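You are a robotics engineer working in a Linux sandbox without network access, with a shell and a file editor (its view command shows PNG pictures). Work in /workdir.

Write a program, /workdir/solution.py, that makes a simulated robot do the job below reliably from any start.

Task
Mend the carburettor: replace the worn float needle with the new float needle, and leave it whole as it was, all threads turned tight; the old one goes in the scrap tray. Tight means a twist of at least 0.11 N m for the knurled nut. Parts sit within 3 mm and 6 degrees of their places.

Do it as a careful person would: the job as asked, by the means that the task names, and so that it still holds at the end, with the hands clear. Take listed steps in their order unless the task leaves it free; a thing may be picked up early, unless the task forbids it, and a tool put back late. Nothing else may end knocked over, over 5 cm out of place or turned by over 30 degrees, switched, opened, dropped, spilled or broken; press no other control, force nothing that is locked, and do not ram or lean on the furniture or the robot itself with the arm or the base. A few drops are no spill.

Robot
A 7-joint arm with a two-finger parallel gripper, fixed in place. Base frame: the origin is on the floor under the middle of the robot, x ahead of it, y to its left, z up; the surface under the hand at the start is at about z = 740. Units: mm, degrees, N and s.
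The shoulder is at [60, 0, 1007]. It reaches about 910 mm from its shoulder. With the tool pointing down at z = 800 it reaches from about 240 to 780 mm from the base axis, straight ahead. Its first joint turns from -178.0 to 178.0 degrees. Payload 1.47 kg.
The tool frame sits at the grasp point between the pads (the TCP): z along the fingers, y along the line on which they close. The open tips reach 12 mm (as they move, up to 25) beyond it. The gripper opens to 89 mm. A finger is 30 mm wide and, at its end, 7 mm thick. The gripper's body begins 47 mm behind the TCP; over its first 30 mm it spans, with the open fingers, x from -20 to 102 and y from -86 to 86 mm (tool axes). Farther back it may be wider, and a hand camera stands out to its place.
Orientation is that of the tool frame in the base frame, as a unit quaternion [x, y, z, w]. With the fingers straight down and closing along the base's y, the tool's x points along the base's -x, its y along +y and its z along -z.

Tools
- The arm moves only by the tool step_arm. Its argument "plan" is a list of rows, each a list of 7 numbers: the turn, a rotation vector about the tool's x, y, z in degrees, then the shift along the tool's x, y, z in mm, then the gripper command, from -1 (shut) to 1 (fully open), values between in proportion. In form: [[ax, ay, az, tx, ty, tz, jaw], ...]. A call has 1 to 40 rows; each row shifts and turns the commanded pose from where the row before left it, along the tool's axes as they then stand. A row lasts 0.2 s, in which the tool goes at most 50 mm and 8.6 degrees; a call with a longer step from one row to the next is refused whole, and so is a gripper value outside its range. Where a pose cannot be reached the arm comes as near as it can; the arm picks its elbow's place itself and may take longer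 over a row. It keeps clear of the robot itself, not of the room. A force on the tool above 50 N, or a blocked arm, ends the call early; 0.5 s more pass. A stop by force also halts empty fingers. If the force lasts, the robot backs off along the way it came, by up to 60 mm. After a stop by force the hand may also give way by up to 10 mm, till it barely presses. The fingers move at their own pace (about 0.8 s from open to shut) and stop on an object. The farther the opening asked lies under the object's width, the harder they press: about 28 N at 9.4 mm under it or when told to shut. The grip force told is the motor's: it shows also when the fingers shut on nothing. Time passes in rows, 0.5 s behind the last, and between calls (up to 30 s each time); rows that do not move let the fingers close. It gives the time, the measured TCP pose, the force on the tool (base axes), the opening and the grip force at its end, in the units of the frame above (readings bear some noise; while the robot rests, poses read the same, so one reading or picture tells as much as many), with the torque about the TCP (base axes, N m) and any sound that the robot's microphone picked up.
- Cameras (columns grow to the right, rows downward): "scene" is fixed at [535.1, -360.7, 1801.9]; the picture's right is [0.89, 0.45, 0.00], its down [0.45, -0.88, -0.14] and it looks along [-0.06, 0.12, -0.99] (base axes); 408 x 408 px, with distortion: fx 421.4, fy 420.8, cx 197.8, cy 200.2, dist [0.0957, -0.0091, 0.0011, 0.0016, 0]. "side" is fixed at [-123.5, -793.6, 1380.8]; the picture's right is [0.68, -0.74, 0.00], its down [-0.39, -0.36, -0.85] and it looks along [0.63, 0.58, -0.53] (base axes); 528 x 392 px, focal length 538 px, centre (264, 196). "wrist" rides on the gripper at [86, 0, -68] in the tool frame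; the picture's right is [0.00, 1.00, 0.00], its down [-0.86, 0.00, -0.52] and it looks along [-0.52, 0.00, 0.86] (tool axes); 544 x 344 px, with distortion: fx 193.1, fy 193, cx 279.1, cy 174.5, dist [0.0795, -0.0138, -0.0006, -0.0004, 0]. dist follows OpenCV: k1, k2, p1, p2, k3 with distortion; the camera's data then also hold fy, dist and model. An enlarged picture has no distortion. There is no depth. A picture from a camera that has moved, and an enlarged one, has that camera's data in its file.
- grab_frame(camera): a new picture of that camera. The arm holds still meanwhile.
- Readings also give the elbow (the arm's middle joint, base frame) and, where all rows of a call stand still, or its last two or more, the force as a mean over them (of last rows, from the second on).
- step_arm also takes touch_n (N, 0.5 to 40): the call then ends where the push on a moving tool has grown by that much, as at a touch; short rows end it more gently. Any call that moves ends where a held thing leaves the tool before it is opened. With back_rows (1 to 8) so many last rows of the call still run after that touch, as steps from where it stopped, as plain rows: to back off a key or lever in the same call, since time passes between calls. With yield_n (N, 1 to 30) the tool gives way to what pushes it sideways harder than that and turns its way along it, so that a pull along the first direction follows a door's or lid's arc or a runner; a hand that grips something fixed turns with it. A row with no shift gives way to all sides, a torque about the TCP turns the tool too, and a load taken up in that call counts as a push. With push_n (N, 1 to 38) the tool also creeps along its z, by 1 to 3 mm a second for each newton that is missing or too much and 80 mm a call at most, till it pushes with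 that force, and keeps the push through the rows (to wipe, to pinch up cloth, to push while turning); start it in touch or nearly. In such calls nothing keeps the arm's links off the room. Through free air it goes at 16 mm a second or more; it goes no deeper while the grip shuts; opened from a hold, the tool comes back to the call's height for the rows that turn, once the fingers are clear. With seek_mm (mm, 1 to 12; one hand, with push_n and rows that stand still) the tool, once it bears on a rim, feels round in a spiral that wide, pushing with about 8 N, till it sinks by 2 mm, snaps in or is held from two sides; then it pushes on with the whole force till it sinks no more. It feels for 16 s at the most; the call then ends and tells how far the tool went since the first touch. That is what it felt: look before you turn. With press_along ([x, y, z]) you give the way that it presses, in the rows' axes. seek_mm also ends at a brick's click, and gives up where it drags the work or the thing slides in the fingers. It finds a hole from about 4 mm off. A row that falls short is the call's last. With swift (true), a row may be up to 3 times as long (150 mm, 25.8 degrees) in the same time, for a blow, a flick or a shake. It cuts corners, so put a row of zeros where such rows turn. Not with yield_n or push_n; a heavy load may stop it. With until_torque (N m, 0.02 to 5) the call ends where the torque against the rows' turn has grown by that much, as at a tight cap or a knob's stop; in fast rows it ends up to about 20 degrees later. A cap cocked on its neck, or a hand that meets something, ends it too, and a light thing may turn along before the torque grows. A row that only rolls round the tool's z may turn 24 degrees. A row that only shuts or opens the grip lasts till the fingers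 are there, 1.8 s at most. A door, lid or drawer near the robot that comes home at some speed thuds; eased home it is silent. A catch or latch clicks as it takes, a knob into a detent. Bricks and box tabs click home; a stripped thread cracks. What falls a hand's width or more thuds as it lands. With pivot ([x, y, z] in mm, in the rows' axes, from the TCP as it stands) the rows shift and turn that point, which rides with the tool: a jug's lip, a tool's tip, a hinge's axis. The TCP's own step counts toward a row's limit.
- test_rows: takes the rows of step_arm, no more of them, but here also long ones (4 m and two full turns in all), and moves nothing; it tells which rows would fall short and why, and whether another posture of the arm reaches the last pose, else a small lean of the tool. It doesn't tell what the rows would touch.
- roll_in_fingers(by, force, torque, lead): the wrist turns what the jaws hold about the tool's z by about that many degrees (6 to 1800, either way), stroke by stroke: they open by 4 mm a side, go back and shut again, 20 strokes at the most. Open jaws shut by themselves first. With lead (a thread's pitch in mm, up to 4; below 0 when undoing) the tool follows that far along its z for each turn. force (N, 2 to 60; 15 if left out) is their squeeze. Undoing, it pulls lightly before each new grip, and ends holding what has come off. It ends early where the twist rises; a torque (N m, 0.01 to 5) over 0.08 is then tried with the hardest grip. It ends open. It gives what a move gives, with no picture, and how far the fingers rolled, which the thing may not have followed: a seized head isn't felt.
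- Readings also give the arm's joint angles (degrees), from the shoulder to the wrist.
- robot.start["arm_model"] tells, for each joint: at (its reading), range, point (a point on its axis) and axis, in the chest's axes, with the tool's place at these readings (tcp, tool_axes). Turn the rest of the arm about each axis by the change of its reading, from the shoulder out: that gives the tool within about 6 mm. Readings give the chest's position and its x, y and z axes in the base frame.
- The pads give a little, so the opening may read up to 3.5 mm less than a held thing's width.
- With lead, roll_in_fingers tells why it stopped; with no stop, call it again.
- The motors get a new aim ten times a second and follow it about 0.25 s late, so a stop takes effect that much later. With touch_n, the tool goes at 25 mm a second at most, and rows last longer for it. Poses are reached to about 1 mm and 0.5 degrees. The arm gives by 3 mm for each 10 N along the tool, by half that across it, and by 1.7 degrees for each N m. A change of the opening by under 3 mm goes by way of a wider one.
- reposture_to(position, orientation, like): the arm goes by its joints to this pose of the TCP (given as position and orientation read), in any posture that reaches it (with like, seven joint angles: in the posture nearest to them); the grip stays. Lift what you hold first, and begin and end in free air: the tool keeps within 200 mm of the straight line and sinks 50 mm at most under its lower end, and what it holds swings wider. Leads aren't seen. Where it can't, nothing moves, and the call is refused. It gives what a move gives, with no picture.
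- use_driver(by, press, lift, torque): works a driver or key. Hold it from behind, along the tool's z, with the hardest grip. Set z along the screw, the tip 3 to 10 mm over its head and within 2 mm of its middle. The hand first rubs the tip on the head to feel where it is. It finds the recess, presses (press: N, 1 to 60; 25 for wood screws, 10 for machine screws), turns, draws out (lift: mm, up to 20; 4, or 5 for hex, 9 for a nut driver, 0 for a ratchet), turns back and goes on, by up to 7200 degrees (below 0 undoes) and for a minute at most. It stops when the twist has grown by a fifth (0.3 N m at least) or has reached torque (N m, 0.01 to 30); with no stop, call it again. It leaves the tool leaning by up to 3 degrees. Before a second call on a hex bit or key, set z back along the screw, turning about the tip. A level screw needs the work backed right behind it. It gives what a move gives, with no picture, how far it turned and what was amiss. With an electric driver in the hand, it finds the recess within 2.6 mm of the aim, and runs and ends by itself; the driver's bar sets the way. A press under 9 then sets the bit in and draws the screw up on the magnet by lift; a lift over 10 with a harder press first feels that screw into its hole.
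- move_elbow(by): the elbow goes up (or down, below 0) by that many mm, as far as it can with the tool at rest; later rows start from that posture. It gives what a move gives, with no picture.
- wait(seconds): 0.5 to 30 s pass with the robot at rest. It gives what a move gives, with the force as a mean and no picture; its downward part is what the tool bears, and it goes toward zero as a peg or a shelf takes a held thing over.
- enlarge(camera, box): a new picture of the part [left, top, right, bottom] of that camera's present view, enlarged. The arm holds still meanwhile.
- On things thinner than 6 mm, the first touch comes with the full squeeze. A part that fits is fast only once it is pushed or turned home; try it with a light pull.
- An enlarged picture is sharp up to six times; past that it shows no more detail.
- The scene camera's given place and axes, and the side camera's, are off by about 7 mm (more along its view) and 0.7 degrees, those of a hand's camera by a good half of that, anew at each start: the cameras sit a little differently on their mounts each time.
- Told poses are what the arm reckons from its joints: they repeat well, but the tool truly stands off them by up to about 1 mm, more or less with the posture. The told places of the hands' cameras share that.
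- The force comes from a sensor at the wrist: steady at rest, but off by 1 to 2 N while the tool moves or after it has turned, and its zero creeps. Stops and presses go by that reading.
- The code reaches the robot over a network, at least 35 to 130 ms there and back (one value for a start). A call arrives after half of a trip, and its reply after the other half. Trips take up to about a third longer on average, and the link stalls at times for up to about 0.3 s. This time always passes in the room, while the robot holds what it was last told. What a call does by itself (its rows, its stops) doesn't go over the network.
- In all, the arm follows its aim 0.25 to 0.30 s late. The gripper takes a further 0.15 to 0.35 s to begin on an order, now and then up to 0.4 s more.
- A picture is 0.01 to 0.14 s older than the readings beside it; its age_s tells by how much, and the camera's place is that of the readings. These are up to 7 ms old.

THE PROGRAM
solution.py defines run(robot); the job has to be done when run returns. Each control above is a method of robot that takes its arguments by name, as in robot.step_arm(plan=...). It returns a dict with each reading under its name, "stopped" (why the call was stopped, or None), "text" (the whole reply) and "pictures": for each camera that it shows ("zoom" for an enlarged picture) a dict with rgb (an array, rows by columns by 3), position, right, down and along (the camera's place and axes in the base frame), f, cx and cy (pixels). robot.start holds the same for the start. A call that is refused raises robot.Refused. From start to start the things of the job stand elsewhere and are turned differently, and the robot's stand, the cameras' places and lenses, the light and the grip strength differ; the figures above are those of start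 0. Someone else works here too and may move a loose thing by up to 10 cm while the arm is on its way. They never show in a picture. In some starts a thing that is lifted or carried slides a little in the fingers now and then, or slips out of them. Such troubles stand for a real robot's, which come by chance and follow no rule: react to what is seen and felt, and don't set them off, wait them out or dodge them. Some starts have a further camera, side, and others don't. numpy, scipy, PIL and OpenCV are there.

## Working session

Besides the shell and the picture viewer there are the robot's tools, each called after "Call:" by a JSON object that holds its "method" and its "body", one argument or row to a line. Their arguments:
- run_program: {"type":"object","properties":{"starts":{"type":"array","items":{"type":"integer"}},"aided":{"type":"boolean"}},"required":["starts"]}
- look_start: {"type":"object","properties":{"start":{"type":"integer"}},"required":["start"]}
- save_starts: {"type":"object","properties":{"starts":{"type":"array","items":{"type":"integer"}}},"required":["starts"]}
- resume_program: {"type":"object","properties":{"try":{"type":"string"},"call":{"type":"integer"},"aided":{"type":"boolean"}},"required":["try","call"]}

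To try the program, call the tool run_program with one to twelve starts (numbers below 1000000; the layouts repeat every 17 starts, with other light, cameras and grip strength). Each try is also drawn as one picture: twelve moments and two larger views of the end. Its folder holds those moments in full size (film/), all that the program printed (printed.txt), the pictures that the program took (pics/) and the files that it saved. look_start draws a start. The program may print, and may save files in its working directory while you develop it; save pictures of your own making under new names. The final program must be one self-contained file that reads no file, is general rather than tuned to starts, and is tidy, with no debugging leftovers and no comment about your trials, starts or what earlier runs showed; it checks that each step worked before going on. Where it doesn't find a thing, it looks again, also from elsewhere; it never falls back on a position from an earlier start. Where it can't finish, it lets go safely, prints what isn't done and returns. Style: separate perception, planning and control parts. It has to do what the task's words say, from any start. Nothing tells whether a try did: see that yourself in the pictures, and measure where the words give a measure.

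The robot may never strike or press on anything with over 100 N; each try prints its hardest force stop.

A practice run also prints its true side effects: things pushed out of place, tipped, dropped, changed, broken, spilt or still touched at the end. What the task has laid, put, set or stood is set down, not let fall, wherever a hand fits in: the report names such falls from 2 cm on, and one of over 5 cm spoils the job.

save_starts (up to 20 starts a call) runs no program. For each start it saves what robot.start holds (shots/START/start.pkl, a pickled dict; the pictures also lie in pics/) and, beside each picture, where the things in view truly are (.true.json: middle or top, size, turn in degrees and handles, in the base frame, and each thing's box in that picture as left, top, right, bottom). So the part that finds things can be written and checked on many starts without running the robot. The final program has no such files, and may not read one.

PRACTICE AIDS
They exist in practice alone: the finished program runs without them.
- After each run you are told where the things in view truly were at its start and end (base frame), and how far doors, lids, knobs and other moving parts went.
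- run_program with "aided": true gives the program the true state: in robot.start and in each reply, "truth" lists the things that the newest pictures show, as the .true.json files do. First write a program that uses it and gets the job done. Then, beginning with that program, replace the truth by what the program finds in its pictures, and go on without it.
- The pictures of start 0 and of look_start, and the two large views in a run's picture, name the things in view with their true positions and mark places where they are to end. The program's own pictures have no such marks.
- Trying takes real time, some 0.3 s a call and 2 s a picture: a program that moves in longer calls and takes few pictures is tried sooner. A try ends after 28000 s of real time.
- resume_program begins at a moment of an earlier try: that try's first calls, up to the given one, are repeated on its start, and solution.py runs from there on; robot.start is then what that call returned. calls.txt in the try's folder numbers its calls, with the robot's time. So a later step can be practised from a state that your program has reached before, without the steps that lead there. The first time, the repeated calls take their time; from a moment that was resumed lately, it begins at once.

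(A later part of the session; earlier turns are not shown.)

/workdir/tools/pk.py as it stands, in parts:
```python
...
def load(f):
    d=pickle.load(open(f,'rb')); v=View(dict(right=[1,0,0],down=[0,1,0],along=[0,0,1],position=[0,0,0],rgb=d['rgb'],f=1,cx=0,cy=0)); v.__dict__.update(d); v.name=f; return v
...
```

```bash
cd /workdir && sed -n 1291,1700p solution.py
```

```text
    in_the_open = free_places(room, thing, nearest_rests(thing, pose)[0], 3)
    move = onward(pose) or best(pose, in_the_open, useful=onward)
    if move or best(pose, in_the_open):
        return move
    return choose_shove(room, thing, pose, lambda goal: best(goal, in_the_open))


# ======================================================================================================
# Control
# ======================================================================================================

class Arm:
    """Moves the tool through poses of the base frame and keeps the last readings."""
    SHORT = "out of reach"

    def __init__(self, robot):
        self.robot = robot
        self.jaw = 1.0
        self.read(robot.start)
        self.aim = self.pose

    def read(self, reply):
        self.reply = reply
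        self.pose = rigid(Rotation.from_quat(reply["orientation"]).as_matrix(), reply["position"])
        self.opening = reply["opening"]
        self.joints = np.array(reply["joint angles"])
        self.grip_force = reply["gripper_force"]
        self.push = -self.pose[:3, 2] @ reply["wrist_force"]

    @property
    def yaw(self):
        return hand_angles(self.pose)[0]

    def step(self, rows, **stops):
        """Runs the rows; tells why they ended early, or None."""
        self.read(self.robot.step_arm(plan=rows, **stops))
        reason = self.reply["stopped"] or (self.SHORT if self.SHORT in self.reply["text"] else None)
        if reason:
            self.aim = self.pose
        return reason

    def follow(self, poses, stride=40.0, swing=8.0, **stops):
        """Goes through the poses; tells why it stopped on the way, or None."""
        path = [self.aim]
        for pose in poses:
            last = path[-1]
            count = int(np.ceil(max(distance(last, pose) / stride, angle_between(last, pose) / swing, 1)))
            path += [between(last, pose, done / count) for done in range(1, count + 1)]
        steps = [inverse(one) @ other for one, other in zip(path, path[1:])]
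        rows = [[*Rotation.from_matrix(step[:3, :3]).as_rotvec(degrees=True).tolist(), *step[:3, 3].tolist(), self.jaw]
                for step in steps]
        for first in range(0, len(rows), 40):
            if reason := self.step(rows[first:first + 40], **stops):
                return reason
        self.aim = path[-1]
        return None

    def go(self, *poses, **options):
        """Goes through the poses, where nothing is expected to be in the way."""
        reason = self.follow(poses, **options)
        if reason:
            raise Mishap(f"the arm stopped: {reason}")

    def settle(self):
        """In free air: keeps the reckoned aim from drifting away from the readings."""
        astray = distance(self.aim, self.pose) > 2 or angle_between(self.aim, self.pose) > 1.5
        self.aim = between(self.aim, self.pose, 1.0 if astray else 0.1)

    def feel(self, goal, force=3.0, stride=1.5):
        """Creeps to the goal; tells whether it touched something before it got there."""
        start = self.aim
        reason = self.follow([goal], stride, touch_n=force)
        if reason and "as much as was asked" not in reason:
            raise Mishap(f"the arm stopped: {reason}")
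        if reason:
            line = place_of(goal) - place_of(start)
            self.aim = between(start, goal, (place_of(self.pose) - place_of(start)) @ line / (line @ line + 1e-9))
        return bool(reason)

    def set_opening(self, opening):
        self.jaw = float(np.clip(2 * opening / FULL_OPENING - 1, -1, 1))
        if "force" in (self.step([[0, 0, 0, 0, 0, 0, self.jaw]]) or ""):
            raise Mishap("the fingers have met something")

    def back_off(self, length):
        """Draws the hand back along its fingers, as far as the arm allows."""
        reason = self.follow([self.aim @ shift(z=-length)], 10.0)
        if reason not in (None, self.SHORT):
            raise Mishap(f"the arm stopped: {reason}")

    def reposture(self, pose, joints):
        """Goes to the pose in about this posture; tells whether the arm found a way."""
        try:
            self.read(self.robot.reposture_to(position=pose[:3, 3].tolist(), like=joints.tolist(),
                                              orientation=Rotation.from_matrix(pose[:3, :3]).as_quat().tolist()))
        except self.robot.Refused:
            return False
        self.aim = self.pose
        return True

    def raise_elbow(self):
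        """The elbow drifts to the side on the way; this brings it back over the line from shoulder to wrist."""
        for _ in range(2):
            if 30 < abs(self.joints[2]) < 90:
                with suppress(self.robot.Refused):
                    self.read(self.robot.move_elbow(by=200))


class Pilot:
    """Takes the hand from place to place, clear of the things in the room."""

    def __init__(self, arm, room):
        self.arm, self.room = arm, room

    def set_opening(self, opening):
        """Moves the empty fingers, after rising as far as they need for it."""
        pose, sweep = self.arm.aim, np.linspace(self.arm.opening, opening, 6)
        while min(self.room.clearance(pose, gap) for gap in sweep) < 4 and pose[2, 3] < BENCH + 200:
            pose = shift(z=10) @ pose
        if pose is not self.arm.aim:
            self.arm.go(pose)
        self.arm.set_opening(opening)

    def swing_to(self, hand):
        """Goes to a high pose over anything on the bench; the elbow goes up as far along the way as it can."""
        arm, kinematics, height = self.arm, self.room.kinematics, BENCH + 380
        arm.go(at_height(arm.aim, max(height, arm.aim[2, 3])))
        high = at_height(hand, max(height, hand[2, 3]))
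        for pose in glide(kinematics, arm.aim, high)[::-5]:
            joints = kinematics.posture(pose, -15.0)
            if joints is not None and arm.reposture(pose, joints):
                break
        arm.go(*glide(kinematics, arm.aim, high), hand)

    def travel(self, goals, load=None):
        if not self.try_travel(goals, load):
            raise Mishap("there is no clear way for the hand")

    def try_travel(self, goals, load=None):
        """Goes to the first of the goals to which there is a clear way; tells whether there was one."""
        for goal in islice(goals, 6):
            corners = route(self.room, self.arm.aim, goal, self.arm.opening, load)
            if corners:
                legs = [glide(self.room.kinematics, start, end, 30.0, 7.5)[1:] + [end, end]
                        for start, end in zip(corners, corners[1:])
                        if distance(start, end) + angle_between(start, end) > 0.1]
                reason = self.arm.follow([*chain(*legs), goal])
                if reason == self.arm.SHORT:
                    self.arm.raise_elbow()
                    continue
                if reason or self.arm.push > 15:
                    if load is None:
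                        self.room.beware(place_of(self.arm.pose) - (0, 0, 10))
                    raise Mishap(f"the arm stopped: {reason or 'the hand has met something'}")
                self.arm.raise_elbow()
                self.arm.settle()
                return True
        return False


Guess = namedtuple("Guess", "pose radius exact", defaults=(22.0, False))


class Scout:
    """Moves the hand camera about to find things, and notes them in the room."""
    FAINT = 0.38        # the least support with which a part counts as seen

    def __init__(self, arm, eyes, room, pilot):
        self.arm, self.eyes, self.room, self.pilot = arm, eyes, room, pilot

    # ---- The first survey ----

    def survey(self):
        """Finds the bench and everything that stands on it."""
        for guess in self.carburettor_guesses():
            for hand in islice(overlooks(self.room, self.eyes.mount, place_of(guess), yaw_of(guess) + 90), 1):
                self.pilot.swing_to(hand)
                if self.note_furniture():
                    self.eyes.calibrate()
                    self.note_furniture()
                    self.note_loose_furniture()
                    self.room.put(NEW_NEEDLE, self.spot(NEW_NEEDLE, 1)[0].pose, 8)
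                    self.feel_floor()
                    self.measure_carburettor()
                    return True
        raise Trouble("the carburettor is nowhere to be seen")

    def carburettor_guesses(self):
        """Its likeliest places in the first pictures, then places all round the robot."""
        matches = [Plan([view], SHOULDER, 750, 5).search(CARB.shape, all_round())[0] for view in self.eyes.first_views]
        yield from (match.pose for match in sorted(matches, key=lambda match: -match.score))
        for azimuth in (0, 50, -50, 100, -100, 145, -145):
            yield upright((*SHOULDER[:2], BENCH), azimuth) @ upright((470, 0, 0), -90)

    def note_furniture(self):
        """Notes what the camera sees from high up; tells whether the carburettor is among it."""
        room, view = self.room, self.eyes.picture()
        plan = Plan([view], place_of(view.pose), 600, 4)
        carb = plan.search(CARB.shape, all_round(step=10))[0]
        if carb.score < 0.3:
            return False
        room.bench, room.half_width = plan.bench()
        room.bench = room.bench @ shift(x=carry(inverse(room.bench), place_of(carb.pose))[0])
        room.put(WALL, room.bench @ shift(y=room.half_width), 4)
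        leaflet = plan.footprint(LEAFLET.corners, all_round(step=3, span=180), room.on_bench(plan.points(BENCH), 60))
        if leaflet.score > 0.2:
            room.put(LEAFLET, leaflet.pose, 6)
        self.note_carburettor(self.sharpen(CARB, carb.pose), 3)
        return True

    def note_loose_furniture(self):
        """Notes the tray and the block, which somebody may have moved; gives those that it sees."""
        room, view = self.room, self.eyes.picture()
        plan = Plan([view], place_of(view.pose), 500, 4)
        matches = {thing: plan.search(thing.shape, attitudes_of(thing, UPRIGHT), room.floor,
                                      allowed=room.on_bench(plan.points(room.floor), 20))[0] for thing in (TRAY, BLOCK)}
        seen = [thing for thing, match in matches.items() if match.score > 0.35]
        for thing in seen:
            room.put(thing, self.sharpen(thing, matches[thing].pose), 3)
        return seen

    def sharpen(self, thing, pose):
        """A thing's pose from an enlarged picture, starting from a rough one, or from the last if that is close."""
        view = self.eyes.close_up(carry(pose, thing.middle), thing.radius + 20)
        last = self.room.poses.get(thing, UPRIGHT)
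        starts = [pose, at_height(last, pose[2, 3])] if distance(last, pose) < 40 else [pose]
        return likeliest(fit_outline([(view, thing.shape)], start, (9, 9, 0, 0, 0, 10)) for start in starts).pose

    def note_carburettor(self, pose, margin):
        self.room.put(CARB, pose, margin)
        for part in (*PLATES, WORN_NEEDLE, FLOAT, CHAMBER, NUT):
            self.room.put(part, self.room.home(part), margin)

    def feel_floor(self):
        """Touches the bench, to know its height in the arm's own reckoning."""
        self.arm.set_opening(20)
        reach = tip_reach(20)
        places = (hand_pose(carry(place, (0, 0, reach + 6)), yaw_of(self.room.bench) + 90)
                  for place in free_places(self.room, NUT, UPRIGHT)[::12])
        self.pilot.travel(hand for hand in places if self.room.allows(hand, 20, caution=2.5))
        if not self.arm.feel(shift(z=-12) @ self.arm.aim, 2.0, 1.0):
            raise Mishap("the bench is not where it was seen")
        self.room.floor = self.arm.pose[2, 3] - reach
        self.arm.go(shift(z=26) @ self.arm.aim)

    def measure_carburettor(self):
        pose = at_height(self.room.poses[CARB], self.room.floor)
        top = carry(self.room.home(CHAMBER), box((-35, 35), (-29, 29), [35]))
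        views = [view for yaw in (0, 90, 180) for view in self.look(top, 70, yaw_of(pose) + yaw, [CARB, CHAMBER, NUT])]
        fit = fit_outline([(view, CARB.shape) for view in views], pose, (5, 5, 0.5, 0, 0, 4))
        if fit.support < 0.35:
            raise Mishap("the carburettor does not look as it should")
        self.note_carburettor(fit.pose, 1)

    # ---- Finding a loose part ----

    def look(self, points, radius, yaw, ignore, earlier=()):
        """The earlier pictures, and a close one of the points from the new free side that is nearest to a yaw."""
        hands = (hand for hand in vantages(self.room, self.eyes.mount, points, 165, yaw, self.arm.opening, ignore)
                 if all(angle_between(hand, view.hand) > 12 for view in earlier))
        return [*earlier, self.eyes.close_up(points.mean(0), radius)] if self.pilot.try_travel(hands) else earlier

    def look_twice(self, thing, middle, radius):
        """Close pictures of a part's place from two sides."""
        points = middle + 0.3 * thing.radius * box((-1, 1), (-1, 1), [0])
        ignore = [other for other, solids in self.room.obstacles.items()
                  if other is thing or any(solid.heights(points).max(0).min() < 2 for solid in solids)]
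        views = self.look(points, radius, self.arm.yaw, ignore)
        return views and self.look(points, radius, self.arm.yaw + np.copysign(90, self.arm.joints[6]), ignore, views)

    def overlook(self, point):
        """Takes the camera high over a point; tells whether it could."""
        return self.pilot.try_travel(overlooks(self.room, self.eyes.mount, point, yaw_of(self.room.poses[CARB]) + 90))

    def spot(self, thing, count):
        """The likeliest places of a part, as the camera sees them from high up, past wide and narrow fingers."""
        room, eye = self.room, place_of(self.arm.pose @ self.eyes.mount)
        below = at_height(shift(*eye) @ turn("z", self.arm.yaw), room.floor)
        tiles = []
        for opening in (FULL_OPENING, 20):
            self.arm.set_opening(opening)
            tiles += [self.eyes.close_up(point, 125) for point in carry(below, box((-105, 105), (-170, 170), [0]))]
        plan = Plan(tiles, eye, 340, max(1.1, thing.radius / 12))
        points = plan.points(room.floor + 6)
        allowed = room.on_bench(points, thing.radius / 2) & room.in_sight(eye, points, [thing])
        attitudes = [attitude for rest in thing.rests for attitude in attitudes_of(thing, rest, 30)]
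        return plan.search(thing.shape, attitudes, room.floor, count, 2 * thing.radius, allowed)

    def inspect(self, thing, guess, follow=True):
        """Looks closely round a place where the part may be; and again, if it shows at the edge of the pictures."""
        room, middle = self.room, carry(guess.pose, thing.middle)
        floor, ground, _, bears = room.ground(thing, guess.pose)
        room.put(thing, guess.pose, 8)
        views = self.look_twice(thing, middle + (0, 0, 3), thing.radius + guess.radius)
        if not views:
            return MISS
        for view in views if ground == "blue" else ():
            view.cover(room.overhangs())

        def free(points):
            return bears(points) & (room.distances(points, [thing]) > -1)

        def credible(fit):
            if thing in NEEDLES and room.at_home(thing, fit.pose):
                return is_seat_filled(views, room.home(thing))
            is_screw = thing in NEEDLES and ground == "blue" and is_upright(fit.pose)
            return not is_screw and is_plausible(views, thing, fit.pose)

        fits = confirm(views, thing, guess.pose) if ground == "grey" and guess.exact else []
        if not any(map(credible, fits)):
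            crooked = ground == "grey" and thing.period
            fits = askew(views, thing, guess.pose) if crooked else recognise(
                views, thing, middle, floor, ground, free, guess.radius)
        fit = likeliest(filter(credible, fits))
        if thing.period and ground != "grey" and fit.support < 0.55:
            leaning = propped(views, thing, middle, room.floor, free, guess.radius)
            fit = likeliest([fit, *(other for other in leaning if room.props(thing, other.pose) and credible(other))])
        off_centre = fit.support > 0.35 and np.linalg.norm(carry(fit.pose, thing.middle)[:2] - middle[:2]) > 35
        return self.inspect(thing, Guess(fit.pose), False) if off_centre and follow else fit

    def guesses(self, thing):
        """Where the part was last, its likeliest places all over the bench, and the tops of other things."""
        room = self.room
        points = list(carry(room.poses[CARB], [(0, -20, 0), (150, -60, 0), (-200, 0, 0), (-40, 110, 0), (60, -130, 0)]))
        if thing in room.poses:
            points.insert(0, place_of(room.poses[thing]))
            yield Guess(room.poses[thing], exact=True)
        for count, point in enumerate(points):
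            room.remove(thing)
            if self.overlook(point):
                self.note_loose_furniture()
                yield from (Guess(match.pose) for match in self.spot(thing, 3) if match.score > 0.3)
            if count == 0:
                yield Guess(room.home(thing), exact=True)
                yield from (Guess(at_height(ledge.pose, ledge.height), 45) for ledge in room.ledges(thing))

    def locate(self, thing):
        """Where a part is now.  The longer the search, the fainter the likeness may be; a decoy is the last choice."""
        room, best, last = self.room, MISS, self.room.poses.get(thing, UPRIGHT)
        for count, guess in enumerate(self.guesses(thing)):
            fit = self.inspect(thing, guess)
            if fit.support > self.FAINT and room.is_decoy(thing, fit.pose):
                fit = Fit(fit.pose, self.FAINT)
            best = likeliest([best, fit])
            if best.support > max(0.47 - 0.006 * count, self.FAINT):
                break
        if best.support < self.FAINT:
            raise Trouble(f"the {thing.name} is nowhere to be seen")
        room.hazards.clear()
        room.put(thing, room.seated(thing, way_round(thing, best.pose, last)))
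        return room.poses[thing]

    def locate_tray(self):
        room = self.room
        points = [(0, -20, 0), (200, -40, 0), (-40, 110, 0), (-200, 0, 0)]
        for point in [place_of(room.poses.get(TRAY, room.poses[CARB])), *carry(room.poses[CARB], points)]:
            if self.overlook(point) and TRAY in self.note_loose_furniture():
                return room.poses[TRAY]
        raise Trouble("the scrap tray is nowhere to be seen")


class Handler:
    """Takes parts up and puts them down."""
    SEATED = 2.3        # a part that stops no farther over its place than this is in it
    SLIDE = 10.0        # how far a part may slide toward the finger tips on its way
    PECKS = ((0, 0), (1.3, 0), (-1.3, 0), (0, 1.3), (0, -1.3),
             (-0.9, -0.9), (0.9, 0.9), (-0.9, 0.9), (0.9, -0.9), (2.6, 0), (-2.6, 0))

    def __init__(self, arm, eyes, room, pilot):
        self.arm, self.eyes, self.room, self.pilot = arm, eyes, room, pilot
        self.thing, self.grip = None, None

    def landing(self, thing, pose):
        """The height at which the open finger tips land round a part."""
        if self.room.at_home(thing, pose):
            return self.room.poses[CARB][2, 3] + thing.posts
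        return self.room.ground(thing, pose).height

    def headroom(self, thing, pose):
        """How far over this pose a part is carried."""
        return thing.draw if self.room.at_home(thing, pose) else APPROACH

    def holds(self, grip):
        return abs(self.arm.opening - grip.width + 1) < 3.5 and self.arm.grip_force > 8

    def squeeze(self, thing, grip):
        self.arm.set_opening(max(grip.width - 12, 0))
        if not self.holds(grip):
            self.room.misses.append(carry(self.arm.pose @ inverse(grip.frame), thing.middle))
            raise Mishap(f"the fingers have not closed on the {thing.name}")

    def land(self, thing, hand, on_tips=True):
        """Creeps to a pose beside a part; by touch where the finger tips have to land."""
        if not on_tips:
            self.arm.feel(hand, stride=3.0)
        elif not self.arm.feel(shift(z=3) @ hand, stride=3.0):
            self.arm.feel(shift(z=-3) @ hand, 2.0, 0.8)
        if distance(self.arm.pose, hand) > 3.5:
            self.room.bumps.append(hand)
            raise Mishap(f"the fingers met something on their way to the {thing.name}")

    def reach_for(self, thing, pose, grip):
        """Brings the open fingers round the part."""
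        hand = pose @ grip.frame
        self.pilot.set_opening(grip.gap)
        self.pilot.travel([hand @ shift(z=-APPROACH)])
        self.land(thing, hand, underside(hand, grip.gap) < self.landing(thing, pose) + 1.5)

    def lift(self, thing, grip, goal):
        if self.arm.feel(goal, 12.0, 5.0):
```

```bash
cd /workdir && sed -n 1701,2080p solution.py
```

```text
            raise Mishap(f"the {thing.name} is caught")
        self.thing, self.grip = thing, grip
        self.room.remove(thing)

    def take(self, thing, pose, grip):
        """Grips a part and raises it; from under an overhang it is drawn out along the fingers."""
        self.reach_for(thing, pose, grip)
        self.squeeze(thing, grip)
        hand = self.arm.aim
        if hand[2, 2] > -0.98 and not self.room.is_open_above(hand, grip.width, [thing]):
            self.lift(thing, grip, hand @ shift(z=-APPROACH))
        else:
            self.lift(thing, grip, shift(z=self.headroom(thing, pose)) @ hand)

    def held_pose(self):
        return self.arm.pose @ inverse(self.grip.frame)

    def check_hold(self, goal, play=(1.8, 1.8, 2.5)):
        """Looks at the held part.  A big one that has slid is used as it now lies; the needle is taken afresh."""
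        thing, grip = self.thing, self.grip
        if not self.holds(grip):
            raise Mishap(f"the {thing.name} has slipped")
        if thing in NEEDLES and not self.room.at_home(thing, goal):
            return
        view = self.eyes.close_up(carry(self.held_pose(), thing.middle), thing.radius + 12)
        if thing is NEW_NEEDLE:
            if grip.rank == 0 and tip_astray(view, self.held_pose()) > 1.6:
                raise Mishap("the new needle has slid in the fingers")
            return
        slide = slide_in_hand(view, thing, self.held_pose())
        self.grip = grip._replace(frame=grip.frame @ shift(*-slide * (np.abs(slide) > play)))

    def hover(self, goal):
        """Carries the held part to over its goal."""
        over = shift(z=self.headroom(self.thing, goal)) @ goal
        load = carry(inverse(self.grip.frame), skin(self.thing.corners, 8))
        self.pilot.travel([over @ self.grip.frame], np.vstack([load, load + (0, 0, self.SLIDE)]))
        self.check_hold(goal)
        if distance(self.arm.aim, over @ self.grip.frame) > 1:
            self.arm.go(over @ self.grip.frame, stride=10.0)

    def lower(self, goal):
        """Lowers the held part till it touches; tells how far short of the goal that was."""
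        arm, hand = self.arm, goal @ self.grip.frame
        if not arm.feel(shift(z=4) @ hand, stride=3.0) and not arm.feel(shift(z=-10) @ hand, stride=1.0):
            raise Mishap(f"there is nothing under the {self.thing.name}")
        return arm.pose[2, 3] - hand[2, 3]

    def seat(self, goal):
        """Lowers the held part into its place on the carburettor.

        If it ends too high, it may have slid in the fingers; else it has caught, and is tried a little to each side.
        """
        for peck in self.PECKS:
            aside = shift(*self.arm.pose[:3, :2] @ peck) @ goal
            self.arm.go(at_height(aside @ self.grip.frame, self.arm.aim[2, 3]), stride=3.0)
            if self.lower(aside) > self.SEATED and self.thing not in NEEDLES:
                self.check_hold(goal, (1.8, 1.8, 1.2))
            short = self.held_pose()[2, 3] - goal[2, 3]
            if short < self.SEATED:
                return
            if short > 25:
                break
            self.arm.go(shift(z=4) @ self.arm.aim, stride=3.0)
        raise Mishap(f"the {self.thing.name} does not go into its place")

    def put(self, goal, leeway=12.0):
        """Carries the held part to its goal, sets it down by touch, at most `leeway` too high, and lets go."""
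        arm, thing = self.arm, self.thing
        self.hover(goal)
        if self.room.at_home(thing, goal):
            self.seat(goal)
            rise = self.landing(thing, goal) + 1.2 - underside(arm.aim, self.grip.gap)
            if rise > 0:
                arm.go(shift(z=rise) @ arm.aim)
        elif self.lower(goal) > leeway:
            self.room.bumps.append(arm.aim)
            raise Mishap(f"something is in the way of the {thing.name}")
        self.room.put(thing, goal)
        self.release(self.grip.gap)

    def release(self, gap):
        self.thing = None
        self.arm.set_opening(gap)
        self.arm.back_off(APPROACH)

    def shove(self, thing, move):
        """Feels for the ground behind a part, and pushes the part along with the finger tips."""
        arm = self.arm
        self.pilot.set_opening(NEARLY_SHUT)
        self.pilot.travel([shift(z=APPROACH) @ move.start])
        self.land(thing, move.start)
        arm.go(shift(z=1.3) @ arm.aim)
        arm.feel(shift(*move.way) @ arm.aim, 4.0, 2.0)
        arm.go(shift(*-move.way / 15) @ arm.aim, shift(z=APPROACH) @ arm.aim, stride=10.0)
        self.room.put(thing, move.goal, 8)

    def carry_out(self, thing, move):
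        if isinstance(move, Shove):
            return self.shove(thing, move)
        self.take(thing, move.source, move.grip)
        self.put(move.goal)

    def set_aside(self, **options):
        """Sets the held part down on the open bench, resting much as it hangs."""
        room, thing, grip, pose = self.room, self.thing, self.grip, self.held_pose()
        for rest in nearest_rests(thing, pose):
            for place in sorted(free_places(room, thing, rest), key=lambda place: angle_between(place, pose) // 45):
                hand = place @ grip.frame
                hand = shift(z=np.clip(room.floor - underside(hand, grip.width), 0, 8)) @ hand
                if is_level(room, hand, grip) and room.allows(hand, grip.gap, caution=2.5):
                    return self.put(place, **options)
        raise Trouble(f"there is no room to set the {thing.name} down")

    def recover(self):
        """After a mishap: ends with empty, open fingers clear of the work."""
        arm, thing = self.arm, self.thing
        if thing and self.holds(self.grip):
            arm.go(at_height(arm.aim, arm.aim[2, 3] + 45), stride=10.0)
            return self.set_aside(leeway=np.inf)
        if thing:
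            self.room.lose(thing, self.held_pose())
        self.release(max(arm.opening + 10, 20) if arm.grip_force > 8 else arm.opening)


class Wrench:
    """Turns the nut on its stud, stroke by stroke."""
    PITCH = 1.0
    THREAD = 6.0        # how far over its seat the nut meets the stud's thread
    SNUG, TIGHT = 0.09, 0.125       # N m

    def __init__(self, arm, room, handler):
        self.arm, self.room, self.handler = arm, room, handler
        self.grip = NUT.grips[0]
        self.seat = place_of(room.home(NUT) @ self.grip.frame)
        self.low, self.high = turning_range(room, room.home(NUT) @ self.grip.frame, self.grip.gap, [NUT])
        self.lead = self.PITCH * (self.high - self.low) / 360

    def hand(self, yaw, rise):
        return hand_pose(self.seat + (0, 0, rise), yaw)

    def nut(self, yaw, rise):
        return self.hand(yaw, rise) @ inverse(self.grip.frame)

    def roll(self, start, end, rise, swing=18.5, **stops):
        poses = [self.hand(yaw, rise) for yaw in np.linspace(start, end, 3)]
        return self.arm.follow(poses, swing=swing, **stops)

    def regrip(self, yaw, rise):
        """Lets go, turns to the yaw and grips again."""
        middle = (self.low + self.high) / 2
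        self.arm.set_opening(self.grip.gap)
        if self.roll(middle + wrap(self.arm.yaw - middle), yaw, rise):
            raise Mishap("the hand met something as it turned back")
        self.handler.squeeze(NUT, self.grip)

    def holds_fast(self):
        """Pulls lightly on the nut."""
        return self.arm.feel(shift(z=4) @ self.arm.aim, 4.0, 1.0)

    def undo(self):
        """Unscrews the nut and ends holding it over the stud."""
        self.handler.reach_for(NUT, self.nut(self.low, 0), self.grip)
        self.handler.squeeze(NUT, self.grip)
        for rise in np.arange(0, 2 * self.THREAD, self.lead):
            if self.roll(self.low, self.high, rise):
                raise Mishap("the hand met something as it undid the nut")
            if not self.holds_fast():
                return self.handler.lift(NUT, self.grip, shift(z=NUT.draw - rise) @ self.arm.aim)
            self.regrip(self.low, rise + self.lead)
        raise Trouble("the nut does not come off")

    def start_thread(self):
        """Sets the held nut on the stud and turns it till the thread holds it."""
        handler, goal = self.handler, self.nut(self.high, self.THREAD)
        handler.hover(goal)
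        handler.seat(goal)
        on_stud = self.arm.aim @ inverse(handler.grip.frame)
        self.arm.go(*(shift(z=-0.8) @ on_stud @ turn("z", yaw) @ handler.grip.frame
                      for yaw in np.linspace(0, self.low - self.high, 13)), swing=18.5)
        if not self.holds_fast():
            raise Mishap("the nut has not taken the thread")
        handler.thing = None
        self.room.put(NUT, self.room.home(NUT))

    def do_up(self):
        """Screws the nut down till it stops and then as hard as the fingers can; tells the twist by a slow turn."""
        rise = min(self.arm.pose[2, 3] - self.seat[2], self.THREAD)
        for _ in range(int(2 * self.THREAD / self.lead)):
            self.regrip(self.high, rise)
            rise = max(rise - self.lead, 0.0)
            if self.roll(self.high, self.low, rise + self.lead / 2, until_torque=self.SNUG):
                self.regrip(self.high, rise)
                self.roll(self.high, self.high - 30, rise, 3.0)
                self.regrip(self.high, rise)
                if self.roll(self.high, self.high - 30, rise, 3.0, until_torque=self.TIGHT):
                    return self.handler.release(self.grip.gap)
        raise Trouble("the nut does not come tight")


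# ======================================================================================================
# The job
# ======================================================================================================

class Job:
    """The steps in their order; each goes on till a look shows that it is done."""
    TRIES = 12

    def __init__(self, robot):
        self.arm = Arm(robot)
        self.eyes = Eyes(robot, self.arm)
        self.room = Room(Kinematics(robot.start))
        self.pilot = Pilot(self.arm, self.room)
        self.scout = Scout(self.arm, self.eyes, self.room, self.pilot)
        self.handler = Handler(self.arm, self.eyes, self.room, self.pilot)

    def persist(self, attempt):
        """Repeats an attempt till it finds nothing left to do; clears up after each mishap."""
        upset = False
        for _ in range(self.TRIES):
            try:
                if upset:
                    self.clear_up()
                    upset = False
                if attempt():
                    return
            except Mishap as mishap:
                print(f"Trying again: {mishap}.")
                upset = True
        raise Trouble("too many tries went wrong")

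    def clear_up(self):
        """Empties the hand.  A dropped needle may stand cocked in the seat and look right, so it is felt for there."""
        room, thing = self.room, self.handler.thing
        self.handler.recover()
        if thing in NEEDLES and room.is_fitted(thing) and not room.is_fitted(CHAMBER):
            grips = [(room.home(thing), grip._replace(gap=grip.gap + 5)) for grip in thing.grips]
            if move := choose_move(room, thing, grips, free_places(room, thing, UPRIGHT)):
                self.handler.carry_out(thing, move)

    def plan(self, thing, goals=(), fitting=False):
        """The part to move next, and its move: the given part, or a loose one that keeps the hand from it."""
        room, pose = self.room, self.room.poses[thing]
        yaw = carrying_yaw(thing, pose, goals[0]) if fitting and not thing.period else self.arm.yaw
        move = next_move(room, thing, pose, yaw, goals, fitting)
        if move:
            return thing, move
        gaps = {other: room.gap_to(other, carry(pose, thing.middle)) for other in (CHAMBER, FLOAT, NUT, NEW_NEEDLE)
                if other is not thing and other in room.poses and not room.is_fitted(other)}
        for other in sorted((other for other in gaps if gaps[other] < 70), key=gaps.get):
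            move = next_move(room, other, self.scout.locate(other), self.arm.yaw)
            if move:
                return other, move
        raise Trouble(f"the hand cannot get at the {thing.name}")

    def move(self, thing, goals=(), fitting=False):
        self.handler.carry_out(*self.plan(thing, goals, fitting))

    def is_ready(self, thing):
        """Whether a part stands clear of the carburettor, so that it can be taken up and fitted in one move."""
        room, pose = self.room, self.room.poses[thing]
        return not is_over(CARB, room.poses[CARB], place_of(pose)) and bool(
            choose_move(room, thing, fitting_grips(room, thing, pose, 0), free_places(room, thing, UPRIGHT)))

    def lies_by_carburettor(self, pose):
        """Whether the new needle lies where the fitted chamber leaves no room for the hand."""
        middle = carry(pose, NEW_NEEDLE.middle)
        return not is_upright(pose) and middle[2] < self.room.floor + 20 and self.room.gap_to(CARB, middle) < 20

    def stand_new_needle(self):
        """A lying needle is stood up by way of the chamber's top, the one place where the hand can lie level."""
        def attempt():
            pose = self.scout.locate(NEW_NEEDLE)
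            return self.is_ready(NEW_NEEDLE) or self.lies_by_carburettor(pose) or self.move(NEW_NEEDLE)

        self.persist(attempt)

    def take_off(self, thing):
        def attempt():
            pose = self.scout.locate(thing)
            if not is_over(CARB, self.room.poses[CARB], place_of(pose)):
                return True
            if thing is NUT and self.room.at_home(NUT, pose):
                Wrench(self.arm, self.room, self.handler).undo()
                return self.handler.set_aside()
            return self.move(thing)

        self.persist(attempt)

    def scrap_worn_needle(self):
        def attempt():
            tray = self.scout.locate_tray()
            pose = self.scout.locate(WORN_NEEDLE)
            places = [tray @ shift(x, 0, TRAY.ledge[0]) @ attitude for rest in WORN_NEEDLE.rests[:2]
                      for x in (0, -15, 15) for attitude in all_round(rest, 30)]
            places = [place for place in places if is_upright(place) == is_upright(pose)]
            return is_over(TRAY, tray, carry(pose, WORN_NEEDLE.middle), 2) or self.move(WORN_NEEDLE, places)

        self.persist(attempt)

    def fit(self, thing, over=None):
        """Fits a part.  If that fails, the part that it goes over may have been disturbed, and is seen to first."""
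        tries = iter(range(self.TRIES))

        def attempt():
            pose = self.scout.locate(thing)
            if next(tries) and over and not is_over(CARB, self.room.poses[CARB], place_of(pose)):
                self.fit(over)
            return self.room.is_fitted(thing) or self.move(thing, [self.room.home(thing)], True)

        self.persist(attempt)

    def fit_new_needle(self):
        def attempt():
            room, pose = self.room, self.scout.locate(NEW_NEEDLE)
            if is_upright(pose):
                return room.is_fitted(NEW_NEEDLE) or self.move(NEW_NEEDLE, [room.home(NEW_NEEDLE)], True)
            if room.gap_to(CARB, place_of(pose)) < 45:
                return self.move(NEW_NEEDLE, free_places(room, NEW_NEEDLE, NEW_NEEDLE.rests[1]))
            self.fit(CHAMBER)
            self.stand_new_needle()
            return self.take_off(CHAMBER)

        self.persist(attempt)

    def screw_on_nut(self):
        def attempt():
            pose = self.scout.locate(NUT)
            wrench = Wrench(self.arm, self.room, self.handler)
            if self.room.at_home(NUT, pose):
                on_stud = upright(carry(pose, NUT.middle) - NUT.middle, wrench.low)
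                self.handler.reach_for(NUT, on_stud, wrench.grip)
            else:
                thing, move = self.plan(NUT, [wrench.nut(wrench.high, wrench.THREAD)], True)
                if not self.room.at_home(NUT, move.goal):
                    return self.handler.carry_out(thing, move)
                self.handler.take(NUT, move.source, move.grip)
                wrench.start_thread()
            wrench.do_up()
            return True

        self.persist(attempt)
        self.persist(lambda: self.scout.locate(NUT) is not None)
        if not self.room.is_fitted(NUT):
            raise Trouble("the nut has jammed short of its seat")

    def steps(self):
        return [("find the work", lambda: self.persist(self.scout.survey)),
                ("stand the new needle ready", self.stand_new_needle),
                ("undo the nut", lambda: self.take_off(NUT)),
                ("lift the chamber off", lambda: self.take_off(CHAMBER)),
                ("take the float out", lambda: self.take_off(FLOAT)),
                ("put the worn needle in the scrap tray", self.scrap_worn_needle),
                ("put the new needle in", self.fit_new_needle),
                ("put the float back", lambda: self.fit(FLOAT)),
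                ("put the chamber back", lambda: self.fit(CHAMBER, FLOAT)),
                ("screw the nut tight", self.screw_on_nut)]

    def stand_clear(self):
        if self.handler.thing or self.arm.grip_force > 8:
            self.handler.recover()
        self.arm.go(at_height(self.arm.aim, max(self.arm.aim[2, 3], BENCH + 260)))


def run(robot):
    job = Job(robot)
    steps = job.steps()
    try:
        while steps:
            steps[0][1]()
            steps.pop(0)
    except (Trouble, robot.Refused) as trouble:
        print(f"Stopped: {trouble}. Not done: {'; '.join(name for name, _ in steps)}.")
    try:
        job.stand_clear()
    except (Trouble, robot.Refused) as trouble:
        print(f"The hand is not clear of the work: {trouble}.")
```

```bash
cd /workdir && cat > tools/inner.py <<'EOF'
"""Contact sheet of the last close-ups that look at the carburettor, one row a try."""
import sys, glob, json
import numpy as np
from PIL import Image, ImageDraw
run = sys.argv[1]
dirs = sorted(glob.glob(f'runs/{run}_start*'))
N, S = 11, 132
W = Image.new('RGB', (N * S, len(dirs) * S))
for r, d in enumerate(dirs):
    cams = []
    for p in sorted(glob.glob(d + '/pics/*_zoom.json')):
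        c = json.load(open(p))
        cams.append((p, c))
    def ray(c, im):
        w, h = im
        v = np.array(c['along']) + np.array(c['right']) * (w / 2 - c['cx']) / c['f'] + np.array(c['down']) * (h / 2 - c['cy']) / c['f']
        return np.array(c['position']), v
    def hit(p, c, z):
        o, v = ray(c, Image.open(p[:-5] + '.png').size)
        return (o + v * (z - o[2]) / v[2])[:2]
    centre = hit(*cams[-1], 857)
    keep = [(p, c) for p, c in cams if np.linalg.norm(hit(p, c, 830) - centre) < 28 and c['position'][2] < 1080]
    for i, (p, c) in enumerate(keep[-N:]):
        im = Image.open(p[:-5] + '.png').convert('RGB')
        w, h = im.size
        im = im.crop(((w - h) // 2, 0, (w + h) // 2, h)).resize((S, S), Image.LANCZOS)
        W.paste(im, (i * S, r * S))
        ImageDraw.Draw(W).text((i * S + 2, r * S + 2), d[-3:] + ' ' + p.split('/')[-1][:3], fill='yellow')
W.save('/tmp/v.png')
EOF
python3 tools/inner.py 058
```

```text
(no output)
```

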